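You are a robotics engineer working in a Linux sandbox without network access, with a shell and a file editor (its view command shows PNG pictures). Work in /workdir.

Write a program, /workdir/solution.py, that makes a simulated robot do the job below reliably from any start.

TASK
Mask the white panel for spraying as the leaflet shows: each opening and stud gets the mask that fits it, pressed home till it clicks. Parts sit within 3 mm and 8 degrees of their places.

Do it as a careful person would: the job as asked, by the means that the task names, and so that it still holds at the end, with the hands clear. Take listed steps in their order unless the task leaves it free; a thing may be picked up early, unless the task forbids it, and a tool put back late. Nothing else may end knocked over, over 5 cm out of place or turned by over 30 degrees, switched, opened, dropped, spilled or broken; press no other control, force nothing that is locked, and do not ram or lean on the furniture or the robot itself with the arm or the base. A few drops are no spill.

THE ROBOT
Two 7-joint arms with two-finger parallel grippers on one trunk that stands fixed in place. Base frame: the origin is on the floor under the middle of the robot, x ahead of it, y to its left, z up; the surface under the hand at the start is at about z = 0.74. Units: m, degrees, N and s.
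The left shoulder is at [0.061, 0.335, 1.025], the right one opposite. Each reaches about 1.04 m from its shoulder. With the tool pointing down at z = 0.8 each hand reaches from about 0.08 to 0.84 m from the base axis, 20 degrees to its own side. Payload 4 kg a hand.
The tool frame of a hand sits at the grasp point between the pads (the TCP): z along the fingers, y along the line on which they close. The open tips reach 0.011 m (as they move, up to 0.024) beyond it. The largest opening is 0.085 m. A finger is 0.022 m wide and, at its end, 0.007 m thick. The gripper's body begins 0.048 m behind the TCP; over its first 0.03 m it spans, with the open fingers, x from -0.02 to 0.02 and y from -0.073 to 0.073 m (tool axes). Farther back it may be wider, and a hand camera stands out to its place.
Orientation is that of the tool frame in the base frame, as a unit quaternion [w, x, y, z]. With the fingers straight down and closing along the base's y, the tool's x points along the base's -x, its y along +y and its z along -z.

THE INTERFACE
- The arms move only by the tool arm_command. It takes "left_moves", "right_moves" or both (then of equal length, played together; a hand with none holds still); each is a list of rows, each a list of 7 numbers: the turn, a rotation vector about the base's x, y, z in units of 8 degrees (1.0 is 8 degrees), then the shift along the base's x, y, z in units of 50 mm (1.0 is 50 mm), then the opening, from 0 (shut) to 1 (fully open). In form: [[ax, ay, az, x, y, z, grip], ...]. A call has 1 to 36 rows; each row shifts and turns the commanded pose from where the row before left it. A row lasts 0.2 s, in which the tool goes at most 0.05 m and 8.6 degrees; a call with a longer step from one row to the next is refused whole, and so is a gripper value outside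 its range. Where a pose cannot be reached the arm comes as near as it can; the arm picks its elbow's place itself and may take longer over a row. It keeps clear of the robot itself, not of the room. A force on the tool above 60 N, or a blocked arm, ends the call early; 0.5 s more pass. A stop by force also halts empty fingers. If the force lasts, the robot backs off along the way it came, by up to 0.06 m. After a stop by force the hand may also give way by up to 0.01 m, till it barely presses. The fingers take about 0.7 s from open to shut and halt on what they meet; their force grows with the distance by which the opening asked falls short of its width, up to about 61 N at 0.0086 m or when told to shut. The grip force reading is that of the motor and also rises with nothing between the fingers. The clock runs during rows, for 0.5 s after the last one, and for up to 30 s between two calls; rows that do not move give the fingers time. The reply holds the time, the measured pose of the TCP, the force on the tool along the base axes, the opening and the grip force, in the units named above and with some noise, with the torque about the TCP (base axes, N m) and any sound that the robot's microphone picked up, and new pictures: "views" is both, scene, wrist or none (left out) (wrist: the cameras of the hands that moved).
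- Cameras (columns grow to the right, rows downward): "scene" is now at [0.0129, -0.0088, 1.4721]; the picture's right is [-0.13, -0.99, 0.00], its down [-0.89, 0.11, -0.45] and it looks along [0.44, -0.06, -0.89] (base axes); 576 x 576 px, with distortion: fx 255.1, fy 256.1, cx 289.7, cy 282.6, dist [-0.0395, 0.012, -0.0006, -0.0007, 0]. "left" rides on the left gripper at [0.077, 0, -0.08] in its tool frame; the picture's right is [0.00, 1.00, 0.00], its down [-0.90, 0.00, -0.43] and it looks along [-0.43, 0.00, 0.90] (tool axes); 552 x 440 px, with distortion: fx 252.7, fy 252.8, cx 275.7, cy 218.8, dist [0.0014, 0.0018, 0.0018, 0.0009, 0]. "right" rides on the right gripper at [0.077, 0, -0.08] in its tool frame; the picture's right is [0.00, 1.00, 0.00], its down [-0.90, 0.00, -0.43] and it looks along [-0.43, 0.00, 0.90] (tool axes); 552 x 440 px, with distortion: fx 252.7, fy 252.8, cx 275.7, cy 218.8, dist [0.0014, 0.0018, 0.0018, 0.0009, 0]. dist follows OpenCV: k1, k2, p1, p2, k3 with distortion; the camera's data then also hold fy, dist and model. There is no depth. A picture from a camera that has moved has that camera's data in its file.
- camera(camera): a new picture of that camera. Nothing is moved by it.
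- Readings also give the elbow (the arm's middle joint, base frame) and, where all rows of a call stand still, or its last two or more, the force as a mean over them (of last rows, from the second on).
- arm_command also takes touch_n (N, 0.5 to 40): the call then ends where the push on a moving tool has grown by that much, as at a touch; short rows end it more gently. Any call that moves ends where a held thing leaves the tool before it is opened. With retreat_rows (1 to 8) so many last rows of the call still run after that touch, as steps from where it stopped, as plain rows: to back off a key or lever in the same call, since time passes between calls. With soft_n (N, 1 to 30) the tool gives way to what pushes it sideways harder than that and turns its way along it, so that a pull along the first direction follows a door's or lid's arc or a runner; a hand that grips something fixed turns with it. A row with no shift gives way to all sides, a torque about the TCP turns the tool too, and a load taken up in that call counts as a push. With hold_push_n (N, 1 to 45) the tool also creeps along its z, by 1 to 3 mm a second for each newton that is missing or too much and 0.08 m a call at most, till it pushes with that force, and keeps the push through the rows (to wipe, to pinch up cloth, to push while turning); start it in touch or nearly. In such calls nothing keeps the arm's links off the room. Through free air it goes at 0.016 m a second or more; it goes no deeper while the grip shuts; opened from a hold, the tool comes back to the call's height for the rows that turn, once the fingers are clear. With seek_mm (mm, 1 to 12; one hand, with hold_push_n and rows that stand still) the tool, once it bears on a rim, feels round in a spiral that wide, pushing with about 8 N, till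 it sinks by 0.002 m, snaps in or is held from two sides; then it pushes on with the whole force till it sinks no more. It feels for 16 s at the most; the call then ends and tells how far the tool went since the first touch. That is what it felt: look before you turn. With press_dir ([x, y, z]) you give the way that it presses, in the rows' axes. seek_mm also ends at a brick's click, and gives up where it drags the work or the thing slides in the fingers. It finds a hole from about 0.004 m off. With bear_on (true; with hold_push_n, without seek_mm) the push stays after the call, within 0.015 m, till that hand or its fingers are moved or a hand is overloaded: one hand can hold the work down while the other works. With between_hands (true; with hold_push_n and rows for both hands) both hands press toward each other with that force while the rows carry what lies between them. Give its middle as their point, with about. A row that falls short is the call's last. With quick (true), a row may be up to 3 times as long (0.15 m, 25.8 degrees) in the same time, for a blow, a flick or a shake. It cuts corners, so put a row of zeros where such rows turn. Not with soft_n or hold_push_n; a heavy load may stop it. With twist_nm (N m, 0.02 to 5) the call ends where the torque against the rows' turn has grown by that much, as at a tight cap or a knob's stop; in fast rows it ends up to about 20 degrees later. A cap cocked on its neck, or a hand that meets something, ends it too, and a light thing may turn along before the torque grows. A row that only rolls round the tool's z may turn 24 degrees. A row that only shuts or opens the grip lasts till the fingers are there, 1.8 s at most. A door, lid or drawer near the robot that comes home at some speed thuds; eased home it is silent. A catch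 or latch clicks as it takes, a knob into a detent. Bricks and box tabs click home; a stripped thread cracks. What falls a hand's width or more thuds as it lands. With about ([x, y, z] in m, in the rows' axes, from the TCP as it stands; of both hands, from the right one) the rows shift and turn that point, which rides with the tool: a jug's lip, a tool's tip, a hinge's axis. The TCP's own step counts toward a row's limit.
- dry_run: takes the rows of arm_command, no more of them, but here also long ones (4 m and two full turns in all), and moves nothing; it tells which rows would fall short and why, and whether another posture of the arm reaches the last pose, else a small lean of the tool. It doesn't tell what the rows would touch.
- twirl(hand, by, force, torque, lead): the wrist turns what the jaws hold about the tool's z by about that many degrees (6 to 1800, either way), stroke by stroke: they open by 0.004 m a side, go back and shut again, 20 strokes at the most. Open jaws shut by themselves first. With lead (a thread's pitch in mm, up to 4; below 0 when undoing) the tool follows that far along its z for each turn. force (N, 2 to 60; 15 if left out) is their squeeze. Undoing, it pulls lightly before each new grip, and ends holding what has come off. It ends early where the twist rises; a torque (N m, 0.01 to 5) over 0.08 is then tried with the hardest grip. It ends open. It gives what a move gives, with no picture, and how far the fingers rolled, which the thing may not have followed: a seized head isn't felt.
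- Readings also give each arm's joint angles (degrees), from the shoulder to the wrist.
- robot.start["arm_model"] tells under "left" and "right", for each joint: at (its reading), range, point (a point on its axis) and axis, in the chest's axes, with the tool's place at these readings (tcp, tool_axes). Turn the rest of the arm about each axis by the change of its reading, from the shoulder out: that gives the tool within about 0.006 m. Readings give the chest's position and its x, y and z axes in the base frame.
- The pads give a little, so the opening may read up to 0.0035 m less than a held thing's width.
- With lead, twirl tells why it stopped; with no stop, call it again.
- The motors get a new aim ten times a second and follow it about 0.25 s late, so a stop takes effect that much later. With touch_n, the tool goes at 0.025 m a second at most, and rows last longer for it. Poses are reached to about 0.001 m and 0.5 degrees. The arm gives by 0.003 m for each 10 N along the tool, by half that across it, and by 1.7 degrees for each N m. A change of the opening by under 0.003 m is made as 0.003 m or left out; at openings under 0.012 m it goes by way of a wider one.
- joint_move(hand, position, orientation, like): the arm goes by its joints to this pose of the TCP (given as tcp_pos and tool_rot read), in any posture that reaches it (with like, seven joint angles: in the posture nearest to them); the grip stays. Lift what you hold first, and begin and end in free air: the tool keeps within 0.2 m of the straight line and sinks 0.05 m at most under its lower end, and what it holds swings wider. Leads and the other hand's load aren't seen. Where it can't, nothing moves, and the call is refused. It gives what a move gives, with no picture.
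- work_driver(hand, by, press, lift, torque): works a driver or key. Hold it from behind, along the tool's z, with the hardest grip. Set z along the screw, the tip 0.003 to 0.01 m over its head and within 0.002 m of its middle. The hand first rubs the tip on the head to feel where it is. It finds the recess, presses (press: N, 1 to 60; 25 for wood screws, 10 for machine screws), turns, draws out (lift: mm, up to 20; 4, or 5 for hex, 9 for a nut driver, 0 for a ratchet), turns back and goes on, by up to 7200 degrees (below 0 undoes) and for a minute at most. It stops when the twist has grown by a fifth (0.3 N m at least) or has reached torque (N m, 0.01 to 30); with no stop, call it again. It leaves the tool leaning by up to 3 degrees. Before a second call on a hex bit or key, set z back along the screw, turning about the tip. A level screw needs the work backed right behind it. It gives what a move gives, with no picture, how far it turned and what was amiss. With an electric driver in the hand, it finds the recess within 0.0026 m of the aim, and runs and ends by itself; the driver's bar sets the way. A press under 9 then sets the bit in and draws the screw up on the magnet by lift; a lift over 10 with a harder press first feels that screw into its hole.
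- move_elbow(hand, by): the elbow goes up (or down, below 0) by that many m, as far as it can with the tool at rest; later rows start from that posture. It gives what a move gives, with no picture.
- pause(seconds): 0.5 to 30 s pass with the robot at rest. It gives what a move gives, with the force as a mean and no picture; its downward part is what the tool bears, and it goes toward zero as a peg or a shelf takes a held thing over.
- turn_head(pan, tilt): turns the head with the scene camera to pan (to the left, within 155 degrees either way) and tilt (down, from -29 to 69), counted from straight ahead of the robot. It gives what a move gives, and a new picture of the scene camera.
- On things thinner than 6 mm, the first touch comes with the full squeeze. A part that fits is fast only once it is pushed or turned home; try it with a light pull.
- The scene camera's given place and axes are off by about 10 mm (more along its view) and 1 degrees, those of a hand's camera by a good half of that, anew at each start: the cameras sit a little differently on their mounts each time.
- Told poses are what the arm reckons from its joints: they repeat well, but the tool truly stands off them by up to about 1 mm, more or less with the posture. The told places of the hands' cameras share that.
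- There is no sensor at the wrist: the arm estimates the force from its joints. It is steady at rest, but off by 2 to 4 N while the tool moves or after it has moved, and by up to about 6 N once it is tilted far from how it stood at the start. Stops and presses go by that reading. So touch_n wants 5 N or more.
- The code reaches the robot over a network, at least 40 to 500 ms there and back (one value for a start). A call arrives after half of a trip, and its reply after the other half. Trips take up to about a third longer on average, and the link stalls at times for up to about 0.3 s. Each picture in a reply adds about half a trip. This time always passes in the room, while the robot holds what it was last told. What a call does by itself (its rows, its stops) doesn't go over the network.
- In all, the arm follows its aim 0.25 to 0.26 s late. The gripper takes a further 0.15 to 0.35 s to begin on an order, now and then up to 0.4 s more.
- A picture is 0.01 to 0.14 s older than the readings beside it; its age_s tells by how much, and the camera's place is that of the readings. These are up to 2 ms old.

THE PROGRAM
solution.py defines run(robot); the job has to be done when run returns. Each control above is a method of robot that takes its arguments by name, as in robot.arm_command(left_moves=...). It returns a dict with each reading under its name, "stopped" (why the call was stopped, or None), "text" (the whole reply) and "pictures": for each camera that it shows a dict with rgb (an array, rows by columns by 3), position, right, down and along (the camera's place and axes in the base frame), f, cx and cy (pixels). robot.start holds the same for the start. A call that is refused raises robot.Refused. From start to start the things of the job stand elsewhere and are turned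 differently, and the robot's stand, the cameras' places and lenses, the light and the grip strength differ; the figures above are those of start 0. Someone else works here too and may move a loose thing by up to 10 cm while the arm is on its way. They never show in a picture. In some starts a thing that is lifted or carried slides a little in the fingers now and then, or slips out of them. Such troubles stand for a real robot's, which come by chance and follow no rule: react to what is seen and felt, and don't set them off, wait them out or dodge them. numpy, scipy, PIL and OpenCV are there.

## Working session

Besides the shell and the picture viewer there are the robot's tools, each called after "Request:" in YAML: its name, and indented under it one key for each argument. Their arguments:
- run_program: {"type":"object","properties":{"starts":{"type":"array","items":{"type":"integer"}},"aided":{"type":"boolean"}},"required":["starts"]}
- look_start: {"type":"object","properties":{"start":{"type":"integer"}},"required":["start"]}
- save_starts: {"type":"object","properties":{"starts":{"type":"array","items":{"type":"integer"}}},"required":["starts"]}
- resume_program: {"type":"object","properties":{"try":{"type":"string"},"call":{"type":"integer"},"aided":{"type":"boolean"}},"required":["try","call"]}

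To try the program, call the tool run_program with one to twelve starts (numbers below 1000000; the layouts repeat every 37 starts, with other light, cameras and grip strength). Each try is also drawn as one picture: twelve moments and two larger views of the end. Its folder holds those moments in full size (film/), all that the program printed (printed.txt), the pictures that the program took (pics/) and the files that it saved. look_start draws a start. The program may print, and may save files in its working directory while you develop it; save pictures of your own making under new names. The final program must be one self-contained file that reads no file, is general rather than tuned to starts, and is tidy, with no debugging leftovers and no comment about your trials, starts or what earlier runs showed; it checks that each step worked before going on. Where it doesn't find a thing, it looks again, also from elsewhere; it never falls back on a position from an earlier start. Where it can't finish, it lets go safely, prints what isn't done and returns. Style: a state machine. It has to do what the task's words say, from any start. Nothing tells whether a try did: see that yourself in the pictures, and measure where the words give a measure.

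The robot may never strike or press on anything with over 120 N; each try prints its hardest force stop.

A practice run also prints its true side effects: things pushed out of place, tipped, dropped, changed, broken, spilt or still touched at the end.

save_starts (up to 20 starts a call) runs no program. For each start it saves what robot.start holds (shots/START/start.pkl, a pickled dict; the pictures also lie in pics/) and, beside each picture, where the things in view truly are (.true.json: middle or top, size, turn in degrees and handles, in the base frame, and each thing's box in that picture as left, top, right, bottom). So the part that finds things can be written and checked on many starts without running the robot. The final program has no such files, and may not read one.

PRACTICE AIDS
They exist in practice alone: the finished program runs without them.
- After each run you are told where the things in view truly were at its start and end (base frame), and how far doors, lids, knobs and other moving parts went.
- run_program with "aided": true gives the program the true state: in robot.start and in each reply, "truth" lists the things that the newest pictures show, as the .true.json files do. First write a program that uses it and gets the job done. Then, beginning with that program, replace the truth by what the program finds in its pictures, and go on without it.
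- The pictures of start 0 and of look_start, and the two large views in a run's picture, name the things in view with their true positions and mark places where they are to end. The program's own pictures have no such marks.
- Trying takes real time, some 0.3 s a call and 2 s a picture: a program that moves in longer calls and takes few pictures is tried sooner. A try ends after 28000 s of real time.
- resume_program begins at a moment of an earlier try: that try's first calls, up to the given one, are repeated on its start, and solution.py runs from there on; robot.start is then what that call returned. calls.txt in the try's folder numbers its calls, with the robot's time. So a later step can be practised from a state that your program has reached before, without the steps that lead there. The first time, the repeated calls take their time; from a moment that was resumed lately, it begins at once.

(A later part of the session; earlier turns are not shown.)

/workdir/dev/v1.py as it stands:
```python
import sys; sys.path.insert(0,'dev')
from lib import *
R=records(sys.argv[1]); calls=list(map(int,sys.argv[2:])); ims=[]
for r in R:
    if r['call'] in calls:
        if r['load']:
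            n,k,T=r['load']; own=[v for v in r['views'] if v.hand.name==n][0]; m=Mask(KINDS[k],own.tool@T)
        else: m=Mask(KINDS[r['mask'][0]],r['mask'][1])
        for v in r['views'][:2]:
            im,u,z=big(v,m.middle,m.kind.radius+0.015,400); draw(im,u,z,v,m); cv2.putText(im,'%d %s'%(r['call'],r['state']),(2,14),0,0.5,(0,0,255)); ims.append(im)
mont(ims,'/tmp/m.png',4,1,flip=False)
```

```bash
cd /workdir; grep -v "^    reg" runs/014_start2/printed.txt | cut -c1-230 | head -150
```

```text
[0 0s] LOCATE 
    found b0.93 p0.91 p0.91 g0.94 b0.90 b0.92 y0.90 y0.87 y0.86 r0.88 r0.87 r0.87 r0.86 panel [575.1 -99.4]
[19 22s] PICK yellow [-151  -12    7] tilt 90 right cost 1.6 lean 0 pitch 90 w 13 gap 4.0 hollow 0.51
    fit 0.94 d [0.1 0.1 0. ] 0.1deg terr [0.8 0.9 0.2] -0
    hollow 1.57
[26 46s] HAND_OVER right open 10.8 pitch 90
    fit 0.81 d [1.4 3.3 0.9] 0.4deg terr [ 1.2  0.5 -0.6] 0
    fit 0.81 d [1.4 3.4 0.9] 0.4deg terr [ 1.2  0.5 -0.6] 0
    hollow 1.00
[36 62s] SEAT left open 11.2 pitch 0
    fit 0.96 d [-0.5 -0.1 -0.4] 1.0deg terr [ 0.7  0.7 -0.9] 1
    press 8:1.4[0.7,-0.4] 9(-0,3) o12.4 | 22:1.1[0.9,-0.4] 22(-4,7) o12.4 | 34:-0.2[0.2,0.1] 34(-10,11) o12.4* | 3:-0.2[0.2,0.1] 4(-0,1) o12.4
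    fit 0.89 d [0.  0.1 0.2] 0.1deg terr [ 0.2  0.6 -0.6] 0
[52 90s] PICK yellow [ -13 -185   20] tilt 90 right cost 1.6 lean 0 pitch 90 w 13 gap 4.0 hollow 2.24
    fit 0.92 d [ 0.  -0.2 -0. ] 0.1deg terr [ 0.1  0.4 -0.4] -0
    hollow 0.10
pick: the fingers missed the cap
[59 103s] RECOVER 
[61 106s] SURVEY 
    found b0.94 p0.91 p0.90 g0.94 b0.90 b0.91 y0.88 y0.84 r0.89 r0.88 r0.86 r0.86 panel [575.1 -99.4]
[80 128s] PICK yellow [  39 -201   20] tilt 90 right cost 1.6 lean 0 pitch 90 w 13 gap 4.0 hollow 0.62
    fit 0.94 d [-0.2 -0.1  0. ] 0.6deg terr [ 0.6  0.4 -0.4] -0
    hollow 0.65
[88 149s] HAND_OVER right open 11.2 pitch 90
    fit 0.81 d [ 0.9  0.3 -0.6] 0.1deg terr [ 0.5  1.1 -1.1] 2
    fit 0.81 d [ 0.9  0.4 -0.6] 0.7deg terr [ 0.5  1.2 -1.1] 1
    hollow 2.50
    stopped: stopped in row 2 (left hand): the held thing left the tool; the commanded pose is now the measured one
    stopped: stopped in row 1 (left hand): the held thing left the tool; the commanded pose is now the measured one
[98 168s] SEAT left open 11.6 pitch 0
seat: the cap doesn't show between the fingers
[101 174s] RECOVER left open 11.6 pitch 0
[103 177s] SEAT left open 11.6 pitch 0
seat: the cap doesn't show between the fingers
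[106 179s] RECOVER left open 11.6 pitch 0
[108 182s] SEAT left open 11.6 pitch 0
seat: the cap doesn't show between the fingers
[111 183s] RECOVER left open 11.6 pitch 0
[113 186s] SEAT left open 11.6 pitch 0
seat: the cap doesn't show between the fingers
[116 188s] RECOVER left open 11.6 pitch 0
[118 191s] SET_DOWN left open 11.6 pitch 0
[122 200s] PICK yellow [-160   59    7] tilt 90 right cost 1.6 lean 0 pitch 90 w 13 gap 4.0 hollow 3.77
    fit 0.93 d [-7.3  1.1  0. ] 2.9deg terr [0.7 0.6 0.2] -0
    hollow 0.28
[124 207s] PICK yellow [-167   60    7] tilt 90 right cost 1.6 lean 0 pitch 90 w 13 gap 4.0 hollow 4.06
    fit 0.93 d [ 0.4 -0.6 -0. ] 0.5deg terr [1.1 0.  0.2] -0
    hollow 0.89
[132 220s] HAND_OVER right open 11.2 pitch 90
    fit 0.81 d [1.9 0.5 1.7] 0.3deg terr [ 0.6  0.7 -0.3] 2
    fit 0.81 d [2.  0.5 1.7] 1.0deg terr [ 0.7  0.7 -0.3] 1
    hollow 2.50
[142 239s] SEAT left open 11.6 pitch 10
    fit 0.95 d [ 0.2  0.7 -0.9] 1.2deg terr [ 0.6  0.3 -0.8] -0
    press 8:1.4[0.6,-0.8] 10(1,1) o12.4 | 22:-1.2[0.3,-0.5] 24(-6,7) o12.4* | 3:-1.2[0.4,-0.4] 5(1,0) o12.4
    fit 0.90 d [0.1 0.1 0.3] 0.1deg terr [ 0.2  0.7 -0.6] 0
[154 262s] PICK yellow [  54 -292    7] tilt 90 right cost 1.1 lean 12 pitch 89 w 24 gap 4.0 MOVE hollow 0.60
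    fit 0.93 d [0.2 0.1 0. ] 1.0deg terr [1.  1.1 0.2] -0
    hollow 0.87
[162 280s] SET_DOWN right open 18.0 pitch 90
[166 293s] PICK yellow [-150   80    7] tilt 90 right cost 1.6 lean 0 pitch 90 w 13 gap 4.0 hollow 1.47
    fit 0.93 d [ 0.1 -2.8  0. ] 5.4deg terr [0.  0.9 0.2] -0
    hollow 1.06
[174 307s] HAND_OVER right open 11.2 pitch 90
    fit 0.83 d [1.1 2.5 0.5] 0.2deg terr [ 1.2  0.6 -0.3] 2
    fit 0.84 d [1.1 2.6 0.5] 1.3deg terr [ 1.2  0.7 -0.4] 1
    hollow 2.50
[184 322s] SEAT left open 12.0 pitch 0
seat: the cap doesn't show between the fingers
[187 328s] RECOVER left open 11.6 pitch 0
[189 331s] SEAT left open 11.6 pitch 0
seat: the cap doesn't show between the fingers
[192 333s] RECOVER left open 11.6 pitch 0
[194 336s] SEAT left open 11.6 pitch 0
seat: the cap doesn't show between the fingers
[197 337s] RECOVER left open 11.6 pitch 0
[199 340s] SEAT left open 11.6 pitch 0
seat: the cap doesn't show between the fingers
[202 342s] RECOVER left open 11.6 pitch 0
[204 345s] SET_DOWN left open 11.6 pitch 0
[208 354s] PICK yellow [-159   60    7] tilt 90 right cost 1.6 lean 0 pitch 90 w 13 gap 4.0 hollow 5.03
    fit 0.93 d [-7.5 -0.4  0. ] 5.5deg terr [0.2 0.5 0.2] 0
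    hollow 0.97
[210 360s] PICK yellow [-167   59    7] tilt 90 right cost 1.6 lean 0 pitch 90 w 13 gap 4.0 hollow 6.00
    fit 0.93 d [-0.  -0.3 -0. ] 0.4deg terr [0.1 0.2 0.2] 0
    hollow 0.27
[218 373s] HAND_OVER right open 11.2 pitch 90
    fit 0.83 d [0.8 0.1 1.6] 0.2deg terr [ 0.6 -1.5 -0.1] 2
    fit 0.83 d [0.8 0.2 1.6] 0.6deg terr [ 0.6 -1.4 -0.1] 1
    hollow 2.50
    stopped: stopped in row 2 (left hand): the held thing left the tool; the commanded pose is now the measured one
     heard: thud
hand over: the cap slipped between the hands
[228 393s] RECOVER left open 10.0 pitch 10
[230 395s] SURVEY 
    found b0.94 p0.90 p0.91 g0.94 b0.90 b0.91 y0.91 r0.88 r0.87 r0.87 r0.87 panel [575.1 -99.4]
[249 423s] PICK yellow [-96 -57   7] tilt 90 right cost 0.6 lean 0 pitch 90 w 13 gap 4.0 MOVE hollow 1.41
    fit 0.94 d [-0.   0.3  0.1] 0.1deg terr [-0.2  0.7  0.2] 0
    hollow 1.91
pick: the fingers missed the cap
[257 447s] RECOVER 
[259 450s] SURVEY 
    found b0.94 p0.90 p0.90 g0.94 b0.90 b0.91 y0.92 r0.89 r0.88 r0.86 r0.88 panel [575.1 -99.4]
[278 476s] PICK yellow [-97 -57   7] tilt 90 right cost 0.4 lean 0 pitch 90 w 12 gap 4.0 MOVE hollow 1.42
    fit 0.94 d [-0.2  0.2  0.1] 0.2deg terr [0.2 0.2 0.2] -0
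    hollow 2.08
[286 498s] SET_DOWN right open 11.2 pitch 90
[290 506s] PICK yellow [-150   80    7] tilt 90 right cost 1.6 lean 0 pitch 90 w 13 gap 4.0 hollow 3.50
    fit 0.93 d [-0.2 -0.5  0. ] 0.1deg terr [-0.4  0.1  0.2] -0
    hollow 1.19
[298 519s] HAND_OVER right open 11.2 pitch 90
    fit 0.83 d [ 1.1  1.2 -0.9] 0.3deg terr [ 0.7  1.6 -0.6] 2
    fit 0.83 d [ 1.1  1.2 -0.9] 0.6deg terr [ 0.7  1.6 -0.6] 1
    hollow 2.50
[309 539s] SEAT left open 11.6 pitch 0
seat: the cap doesn't show between the fingers
[312 545s] RECOVER left open 11.6 pitch 0
[314 548s] SEAT left open 11.6 pitch 0
    fit 0.95 d [ 0.4 -0.4 -1.3] 0.2deg terr [ 0.7  1.4 -1.5] -2
    press 8:0.7[1.0,-0.6] 9(0,1) o12.4 | 22:-0.7[0.8,0.3] 23(-3,8) o12.4* | 3:-0.8[0.8,0.3] 4(2,2) o12.4
    fit 0.89 d [0.1 0.1 0.1] 0.2deg terr [ 0.3  0.7 -0.8] 0
[330 570s] PICK red [-125  -57    7] tilt 92 right cost 1.4 lean 2 pitch 90 w 14 gap 4.0 
    fit 0.91 d [-0.5  0.3  0.1] 0.3deg terr [-0.1  0.4 -0.2] -0
[338 586s] HAND_OVER right open 13.6 pitch 90
    fit 0.82 d [ 2.2  1.3 -0.8] 1.0deg terr [ 1.4  1.  -0.8] 0
    fit 0.82 d [ 2.2  1.  -0.8] 1.6deg terr [ 1.4  0.7 -0.7] 1
[348 606s] SEAT left open 12.0 pitch 0
    fit 0.94 d [-1.   0.3  0.1] 0.7deg terr [ 0.1  0.4 -1. ] 1
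    press 8:0.2[0.1,-0.0] 8(-4,0) o12.4* | 3:0.2[0.1,-0.0] 4(-2,-1) o12.4
    fit 0.94 d [ 0.1 -0.  -0.1] 0.5deg terr [ 0.1  0.7 -1.3] 1
[359 633s] PICK red [109 314   7] tilt 92 left cost 1.4 lean 2 pitch 90 w 14 gap 4.0 
    fit 0.92 d [ 0.4 -0.6  0. ] 0.1deg terr [-0.1  0.7 -0.2] -0
[367 651s] HAND_OVER left open 13.6 pitch 90
    fit 0.91 d [-1.  -1.  -1.3] 2.6deg terr [-0.5  0.5 -3. ] 0
[377 670s] SEAT right open 12.0 pitch 0
    fit 0.94 d [ 2.6 -0.5  1.8] 0.8deg terr [ 0.2  0.7 -0.7] 1
    press 8:1.4[0.3,-0.0] 9(-4,-2) o12.4 | 22:0.4[-0.0,0.3] 22(-9,-3) o12.4* | 3:0.5[0.1,0.2] 4(-1,0) o12.4
    fit 0.93 d [ 0.1 -0.1  0. ] 0.3deg terr [ 0.3  0.6 -1.1] 0
[390 694s] PICK red [-72 297   8] tilt 92 left cost 2.2 lean 2 pitch 90 w 14 gap 2.5 
    fit 0.93 d [-0.3  0.2 -0. ] 0.3deg terr [-0.5  0.7 -0.2] -0
[398 709s] HAND_OVER left open 13.2 pitch 90
    fit 0.90 d [-1.3 -0.4 -1.5] 1.3deg terr [-0.9 -0.1 -3.5] 0
    fit 0.89 d [-1.3 -0.5 -1.7] 1.8deg terr [-0.9 -0.2 -3.7] 1
[406 726s] SEAT right open 11.6 pitch 0
    fit 0.96 d [ 2.2 -1.4  2. ] 0.1deg terr [ 0.2  0.6 -0.1] -1
    press 8:1.8[0.5,0.1] 8(-4,-1) o12.4 | 22:0.8[-0.1,0.2] 24(-8,-5) o12.4* | 3:0.9[0.0,0.1] 4(-2,0) o12.4
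    fit 0.95 d [ 0.  -0.1 -0.3] 0.2deg terr [-0.   0.4 -1.4] 0
[421 752s] PICK red [-92 125   7] tilt 92 left cost 1.3 lean 0 pitch 92 w 34 gap 4.0 MOVE 
    fit 0.92 d [-0.2 -0.4  0. ] 0.6deg terr [-0.5  0.1 -0.2] -1
[429 767s] SET_DOWN left open 32.4 pitch 92
```

```bash
cd /workdir; grep -v "^    reg" runs/014_start13/printed.txt | cut -c1-230 | head -75
```

```text
[0 0s] LOCATE 
    found b0.91 p0.89 p0.90 g0.93 b0.89 b0.90 y0.92 y0.91 y0.89 r0.86 r0.86 r0.88 r0.87 panel [575.3 -50.2]
[19 22s] PICK yellow [ 131 -274    7] tilt 90 right cost 1.6 lean 0 pitch 90 w 13 gap 4.0 hollow 0.40
    fit 0.92 d [-0.2  2.1  0. ] 0.1deg terr [-0.   1.3  0.2] -0
    hollow 1.00
[27 50s] HAND_OVER right open 12.1 pitch 90
    fit 0.94 d [-0.7  1.2  2.5] 0.5deg terr [-0.5 -0.4  1.9] -0
    hollow 0.88
[36 67s] SEAT left open 12.1 pitch 10
    fit 0.93 d [-0.6  0.1 -1.7] 1.0deg terr [ 0.5 -0.6 -1. ] 1
    press 8:1.0[0.4,-0.2] 6(-2,2) o12.8 | 22:0.8[0.4,-0.3] 21(-5,7) o12.8 | 34:-4.4[0.3,0.2] 30(-8,10) o12.8* | 3:-4.7[0.4,0.5] 2(2,1) o12.8
    fit 0.89 d [0.1 0.2 0.1] 0.1deg terr [ 0.4 -0.  -0.9] 0
[53 97s] PICK yellow [-99 -80   7] tilt 90 right cost 3.4 lean 0 pitch 90 w 13 gap 2.5 hollow 1.89
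    fit 0.94 d [-0.2  0.1  0. ] 0.2deg terr [0.5 0.2 0.2] 0
    hollow 0.86
[59 109s] HAND_OVER right open 11.5 pitch 90
    fit 0.94 d [-1.   0.2  2.3] 0.5deg terr [-0.5 -0.5  1.6] 0
    hollow -0.91
[69 128s] SEAT left open 11.5 pitch 10
    fit 0.94 d [ 0.1  0.1 -1.4] 0.3deg terr [ 0.4 -0.2 -1.4] 0
    press 8:1.2[0.4,-0.1] 6(-2,1) o12.4 | 22:1.0[0.7,-0.4] 21(-5,4) o12.4 | 34:-1.3[0.5,-0.1] 33(-10,9) o12.4* | 3:-1.5[0.6,0.1] 3(2,0) o12.4
    fit 0.89 d [0.1 0.1 0.2] 0.3deg terr [ 0.3 -0.1 -0.7] 0
[86 158s] PICK yellow [ -66 -306    7] tilt 90 right cost 0.8 lean 0 pitch 90 w 24 gap 4.0 MOVE hollow 0.44
    fit 0.94 d [0.1 0.  0. ] 0.3deg terr [ 0.2 -0.2  0.2] -0
    hollow 1.00
[92 170s] SET_DOWN right open 19.3 pitch 90
[96 179s] PICK yellow [-159   30    7] tilt 90 left cost 1.6 lean 0 pitch 90 w 13 gap 4.0 hollow 1.44
    fit 0.91 d [-1.   0.9  0. ] 1.2deg terr [-0.1  0.1  0.2] -0
    hollow 0.87
[104 193s] HAND_OVER left open 11.2 pitch 90
    fit 0.82 d [ 0.6 -0.  -0.5] 0.3deg terr [ 0.3 -1.1 -0.4] 0
    fit 0.82 d [ 0.6 -0.3 -0.4] 2.2deg terr [ 0.2 -1.3 -0.2] 2
    hollow 2.50
[115 216s] SEAT right open 11.5 pitch 0
    fit 0.94 d [-0.5  0.2 -0.9] 1.1deg terr [ 0.6 -0.4 -1.2] 1
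    press 8:1.3[0.7,-0.3] 3(-1,2) o12.4 | 22:-0.1[0.3,-0.0] 22(-6,-4) o12.4* | 3:-0.1[0.3,-0.1] 2(-0,0) o12.4
    fit 0.86 d [0.2 0.2 0.1] 0.4deg terr [ 0.5 -0.  -0.8] 0
[132 248s] PICK red [-178  -29    8] tilt 92 right cost 1.4 lean 2 pitch 90 w 14 gap 4.0 
    fit 0.91 d [ 0.1 -0.2  0. ] 0.3deg terr [ 0.5 -0.1 -0.2] -0
[140 266s] HAND_OVER right open 13.7 pitch 90
    fit 0.81 d [-0.4 -0.4 -0.5] 0.5deg terr [-1.4 -0.6  0.2] -0
    fit 0.81 d [-0.3 -0.3 -0.3] 1.7deg terr [-1.4 -0.5  0.4] 1
[150 284s] SEAT left open 12.1 pitch 0
    fit 0.92 d [ 0.  -0.4 -0.2] 0.7deg terr [ 0.5 -0.9 -1. ] -0
    press 8:1.1[0.2,-0.2] 8(-2,3) o12.4 | 22:-0.0[-0.2,-0.3] 22(-8,6) o12.4* | 3:0.1[-0.1,-0.3] 2(-2,2) o12.4
    fit 0.92 d [-0.1  0.1 -0.2] 0.2deg terr [ 0.3 -0.2 -1.5] 0
[165 308s] PICK red [-163  191    8] tilt 92 left cost 1.4 lean 2 pitch 90 w 14 gap 4.0 
    fit 0.90 d [-0.2 -0.1  0. ] 0.4deg terr [ 0.3 -0.6 -0.2] -0
[173 325s] HAND_OVER left open 13.7 pitch 90
    fit 0.84 d [ 1.2 -1.2  0.4] 1.8deg terr [ 1.3 -1.1 -1.1] -0
    fit 0.84 d [ 1.1 -1.4  0.9] 5.0deg terr [ 1.2 -1.3 -0.6] 4
[181 339s] SEAT right open 12.1 pitch 0
    text: left hand out of reach, approached as far as the arm can: row 6 (row 6: the arm would meet the other arm; short by 0.035 m and 0.0 degrees)
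    fit 0.93 d [-1.4  0.5  0.1] 0.7deg terr [-0.7 -0.1 -0.3] 1
    press 8:1.7[-0.4,-0.1] 7(-2,0) o12.4 | 22:0.5[-0.7,0.3] 22(-10,-2) o12.4* | 3:0.6[-0.7,0.2] 1(-4,1) o12.4
    fit 0.89 d [0.2 0.  0. ] 0.0deg terr [ 0.4 -0.2 -1.2] 0
[199 379s] PICK red [-98  82   8] tilt 92 left cost 1.0 lean 0 pitch 92 w 14 gap 4.0 MOVE 
    fit 0.90 d [-0.1  0.   0. ] 0.2deg terr [ 0.3 -0.3 -0.2] -0
[207 398s] SET_DOWN left open 13.7 pitch 92
    stopped: stopped in row 7 (left hand): the force on the tool changed by as much as was asked; the commanded pose now lies on the row's line, as far along as th
[211 405s] PICK red [-160   29    8] tilt 92 right cost 1.4 lean 2 pitch 90 w 14 gap 4.0 
    fit 0.91 d [-0.1  1.4 -0. ] 1.0deg terr [ 0.6  0.5 -0.2] -0
[219 422s] HAND_OVER right open 13.7 pitch 90
    fit 0.80 d [-0.7  1.  -1.1] 1.0deg terr [-1.4  2.5 -0.1] -1
    fit 0.81 d [-0.7 -0.5 -1.2] 2.3deg terr [-1.4  1.  -0.1] 1
[229 440s] SEAT left open 12.1 pitch 10
    fit 0.92 d [ 1.3  0.9 -2.5] 2.0deg terr [-0.3 -0.7 -0.2] 1
    press 8:1.5[-0.1,-0.4] 7(-2,1) o12.4 | 22:0.4[-0.9,-0.0] 22(-8,4) o12.4* | 3:0.5[-0.7,0.2] 2(-3,0) o12.4
    fit 0.94 d [ 0.1 -0.1 -0.3] 0.2deg terr [ 0.5 -0.3 -1.5] 0
[245 472s] PICK red [-97 156   8] tilt 92 left cost 1.1 lean 0 pitch 92 w 34 gap 4.0 MOVE 
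    text: right hand out of reach, approached as far as the arm can: row 16 (row 16: joint 6, 7 at its end (1 is at the shoulder); short by 0.019 m and 6.0 degrees)
    text: right hand out of reach, approached as far as the arm can: row 1 (row 1: joint 6, 7 at its end (1 is at the shoulder); short by 0.023 m and 8.0 degrees)
    text: right hand out of reach, approached as far as the arm can: row 1 (row 1: joint 6, 7 at its end (1 is at the shoulder); short by 0.023 m and 8.0 degrees)
    text: right hand out of reach, approached as far as the arm can: row 1 (row 1: joint 6, 7 at its end (1 is at the shoulder); short by 0.023 m and 8.0 degrees)
pick: no clear way for the arms
```

```bash
cd /workdir; python3 dev/v1.py 014_start2 98 184 309 314
```

```text
(no output)
```

View /tmp/m.png

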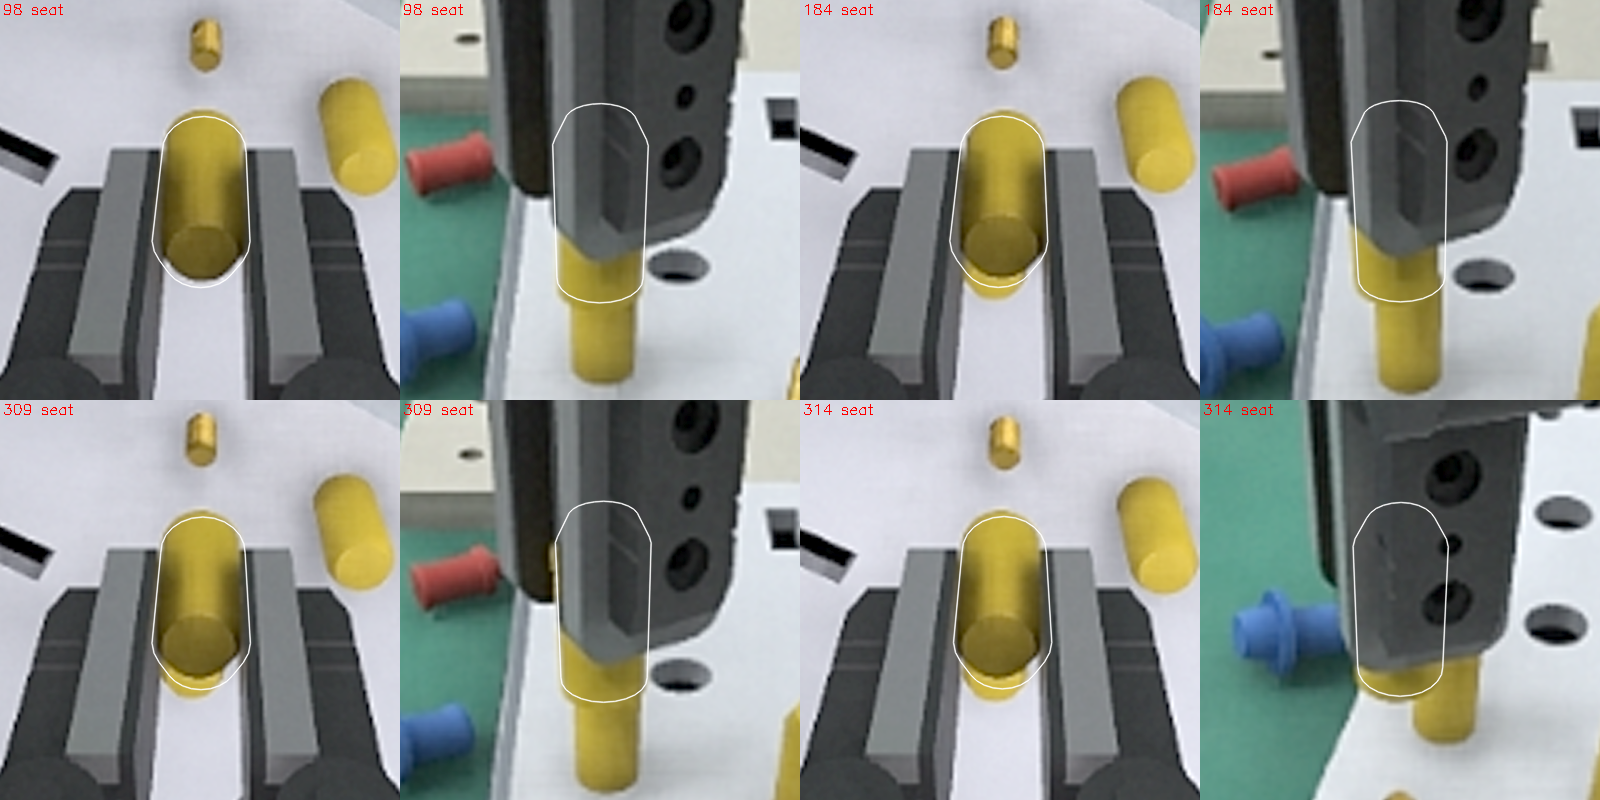

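```bash
cd /workdir; ls; wc -l src/*; ls dev runs; cat dev/build.sh; cat dev/trace.py; cat dev/e3.py
```

```text
dev
pics
runs
shots
solution.py
src
start0
   133 src/a_geometry.py
   167 src/b_arms.py
    96 src/c_camera.py
   185 src/d_panel.py
    89 src/e_masks.py
   253 src/f_fit.py
   224 src/g_bench.py
   194 src/h_rig.py
   317 src/i_plan.py
   381 src/j_job.py
  2039 total
dev:
ba0.py
ba1.py
base.py
build.sh
c1.py
cam.py
col.py
e1.py
e2.py
e3.py
ed.py
f1.py
f2.py
g1.py
g2.py
g3.py
h1.py
h2.py
h3.py
h4.py
ik.py
k1.py
k2.py
kin.py
lib.py
mont.py
o1.py
o2.py
o3.py
p1.py
p2.py
p3.py
panel0.py
s1.py
tmp_survey.py
trace.py
v1.py
w1.py
w2.py
x4.npy

runs:
002_start1
003_start2
004_start2
005_start2
006_start2
007_start2
008_start0
008_start4
009_start1
009_start10
009_start14
009_start15
009_start16
009_start2
009_start3
009_start5
009_start6
009_start8
010_start2
011_start2
012_start11
012_start12
012_start13
012_start17
012_start7
012_start9
013_start2
014_start13
014_start2
#!/bin/bash
cd /workdir
if [ "$1" = final ]; then cat src/*.py > solution.py; else cat src/*.py dev/trace.py $1 > solution.py; fi
python3 -c "compile(open('solution.py').read(),'s','exec'); exec(open('solution.py').read())" && wc -l solution.py


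# ================= DEV TRACE =================
import time, pickle
np.set_printoptions(precision=1, suppress=True, linewidth=200)
NAME = {'window mask': 0, 'slot mask': 1, 'large masking plug': 2, 'medium masking plug': 3, 'masking cap': 4, 'small masking plug': 5}
class Dev:
    t = 0; truth = []; n = 0; calls = 0; job = None; pics = 0; state = ''
def dev_wrap(robot):
    for nm in ('arm_command', 'camera', 'joint_move'):
        def mk(f, nm):
            def g(**k):
                r = f(**k); Dev.calls += 1
                Dev.t = r.get('time', Dev.t)
                if r.get('truth'): Dev.truth = r['truth']['things'] if isinstance(r['truth'], dict) else r['truth']
                if r.get('stopped'): print('    stopped:', str(r['stopped'])[:150])
                for l in r['text'].splitlines():
                    if l.startswith('heard') and 'snap' not in l: print('    ', l[:100])
                    elif nm == 'arm_command' and not l.startswith(('left_', 'right_', 'time', 'chest', 'head', 'heard', 'stopped', 'left joints', 'right joints', 'stops so')) and l.strip() and not r.get('stopped'): print('    text:', l[:160])
                return r
            return g
        setattr(Dev, nm, staticmethod(mk(getattr(robot, nm), nm)))
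    Dev.start = robot.start; Dev.Refused = robot.Refused
    return Dev
def rel(p): return (carry(inverse(Dev.job.bench.foot), p) / MM).round().astype(int)
def terr(m):
    c = [o for o in Dev.truth if NAME.get(o['name']) == [k.name for k in KINDS].index(m.kind.name)]
    if not c: return ''
    o = min(c, key=lambda o: norm(m.middle - o['centre']))
    return 'terr %s %.0f' % ((m.middle - o['centre']) / MM, angle(m.axis, Z) - o['tilt'])
def dev_zoom(v, centre, half, s):
    u = np.round(v.project(centre) - half).astype(int)
    im = cv2.warpAffine(v.rgb[..., ::-1].copy(), np.array([[s, 0, (0.5 - u[0]) * s - 0.5], [0, s, (0.5 - u[1]) * s - 0.5]], float), (240, 240), flags=cv2.INTER_CUBIC)
    return im, u
TILES = []
def dev_overlay(m, S, tag):
    for s in S:
        half = max(8, int(s.scale * (m.kind.radius + 0.012))); z = 240 / half / 2
        im, u = dev_zoom(s.view, m.middle, half, z)
        for p in m.kind.pieces:
            uv = (s.view.project(carry(m.pose, p)) - u + 0.5) * z - 0.5
            cv2.polylines(im, [cv2.convexHull(np.round(uv * 8).astype(np.int32))], True, (255, 255, 255), 1, cv2.LINE_AA, 3)
        pts, _ = crossings(s.share, grown(s.known, -1))
        for q in ((pts + s.corner - u + 0.5) * z - 0.5): cv2.circle(im, tuple(np.round(q).astype(int)), 0, (255, 255, 0), -1)
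        cv2.putText(im, '%d %s %.2f' % (Dev.calls, tag, m.score), (2, 12), 0, 0.45, (0, 0, 255))
        TILES.append(im)
def dev_flush():
    for k in range(0, len(TILES), 35):
        t = TILES[k:k + 35]; t = t + [np.zeros((240, 240, 3), np.uint8)] * (-len(t) % 7)
        cv2.imwrite('fits%d.png' % (k // 35), np.vstack([np.hstack(t[i:i + 7]) for i in range(0, len(t), 7)]))
    pickle.dump(RECORDS, open('records.pkl', 'wb'))
RECORDS = []
def dump_view(v): return dict(rgb=v.rgb, told=v.told, focal=v.focal, centre=v.centre, dist=v.dist, tool=v.tool, grippers=v.grippers, hand=v.hand.name, mount=v.hand.mount_error, white=v.hand.white, local=v.local, doubt=v.doubt)
def dump_bench(b): return dict(panel=b.panel, leaflet=b.leaflets[-1], loose=[(KINDS.index(m.kind), m.pose, m.flat) for m in b.loose], seated=[(KINDS.index(k), i, m.pose) for (k, i), m in b.seated.items()], clutter=b.clutter)
_look = Rig.look
def look(self, hand):
    v = _look(self, hand); Dev.views.append(v); return v
Rig.look = look
_align = align
def align(kind, T, sightings, floor=None, weights=LOOSE, reaches=(4, 4, 3, 2, 1.5, 1, 0.7, 0.5, 0.5)):
    m = _align(kind, T, sightings, floor, weights, reaches)
    if Dev.state not in ('locate', 'survey') and len(reaches) == 9:
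        g = Mask(kind, T)
        if Dev.state != 'inspect' or m.score < 0.7:
            print('    fit %.2f d %s %.1fdeg %s' % (m.score, (m.middle - g.middle) / MM, angle(m.axis, g.axis), terr(m))); dev_overlay(m, sightings, Dev.state)
    return m
_holl = hollowness
def hollowness(cap, S):
    e = _holl(cap, S)
    if Dev.state not in ('locate', 'survey'): print('    hollow %.2f' % e)
    return e
_reg = Bench.register
def reg(self, view, held=()):
    n = _reg(self, view, held)
    if Dev.state in ('pick', 'seat'): print('    reg %d %s' % (n, small_step(view.local) / MM))
    return n
Bench.register = reg
_press = Rig.press_down
def press_down(self, hand, home, rim):
    log = []; g = self.push; f0 = hand.force
    def push(h, F, **k):
        r = g(h, F, **k); f = h.force - f0; d = (h.pose - home)[:3, 3] / MM
        log.append('%s%d:%.1f[%.1f,%.1f] %.0f(%.0f,%.0f) o%.1f%s' % ('S' * bool(k), F, d[2], d[0], d[1], f[2], f[0], f[1], h.opening / MM, '*' * r)); return r
    self.push = push
    try: r = _press(self, hand, home, rim)
    finally: del self.push
    print('    press', ' | '.join(log))
    return r
Rig.press_down = press_down
def traced(name):
    f = getattr(Job, name)
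    def g(self):
        Dev.state = name; Dev.job = self; Dev.views = []
        c = self.carrier
        rec = dict(state=name, call=Dev.calls, bench=self.bench.panel is not None and dump_bench(self.bench), load=c and (c.name, KINDS.index(c.load.kind), c.load.pose.copy()))
        if name == 'pick':
            p = self.chosen; R = p.grip.tool[:3, :3]; rec['mask'] = (KINDS.index(p.mask.kind), p.mask.pose.copy(), p.mask.flat)
            print('[%d %.0fs] PICK %s %s tilt %.0f %s cost %.1f lean %.0f pitch %.0f w %.0f gap %.1f%s' % (Dev.calls, Dev.t, p.mask.kind.colour, rel(p.mask.middle), angle(p.mask.axis, Z), p.hand.name, p.cost, angle(p.tool[:3, 2], -Z), angle(R[:, 2], -Z), p.grip.width / MM, (p.opening - p.grip.passage) / 2 / MM, ' MOVE' * self.only_to_move), 'hollow %.2f' % p.mask.hollow if p.mask.kind is CAP else '')
        elif name not in ('choose', 'dispatch'):
            print('[%d %.0fs] %s' % (Dev.calls, Dev.t, name.upper()), '%s open %.1f pitch %.0f' % (c.name, c.opening / MM, angle(c.load.axis, -Z)) if c else '')
        try: r = f(self)
        finally:
            rec['views'] = [dump_view(v) for v in Dev.views]; rec['truth'] = Dev.truth
            if Dev.views: RECORDS.append(rec)
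        if name in ('locate', 'survey'): print('    found', ' '.join('%s%.2f' % (m.kind.colour[0], m.score) for m in self.bench.loose), 'panel', self.bench.panel[:2, 3] / MM)
        return r
    setattr(Job, name, g)
for st in State:
    if st is not State.DONE: traced(st.name.lower())
def run(robot):
    t0 = time.time()
    try: Job(dev_wrap(robot)).run()
    finally:
        dev_flush(); print('END calls %d sim %.0f real %.0f seated %d' % (Dev.calls, Dev.t, time.time() - t0, len(Dev.job.bench.seated)))

ONLY = [KINDS[i] for i in (4, 5)]
Job.next_kind = property(lambda self: next((k for k in ONLY if self.bench.free_places(k)), None))
```

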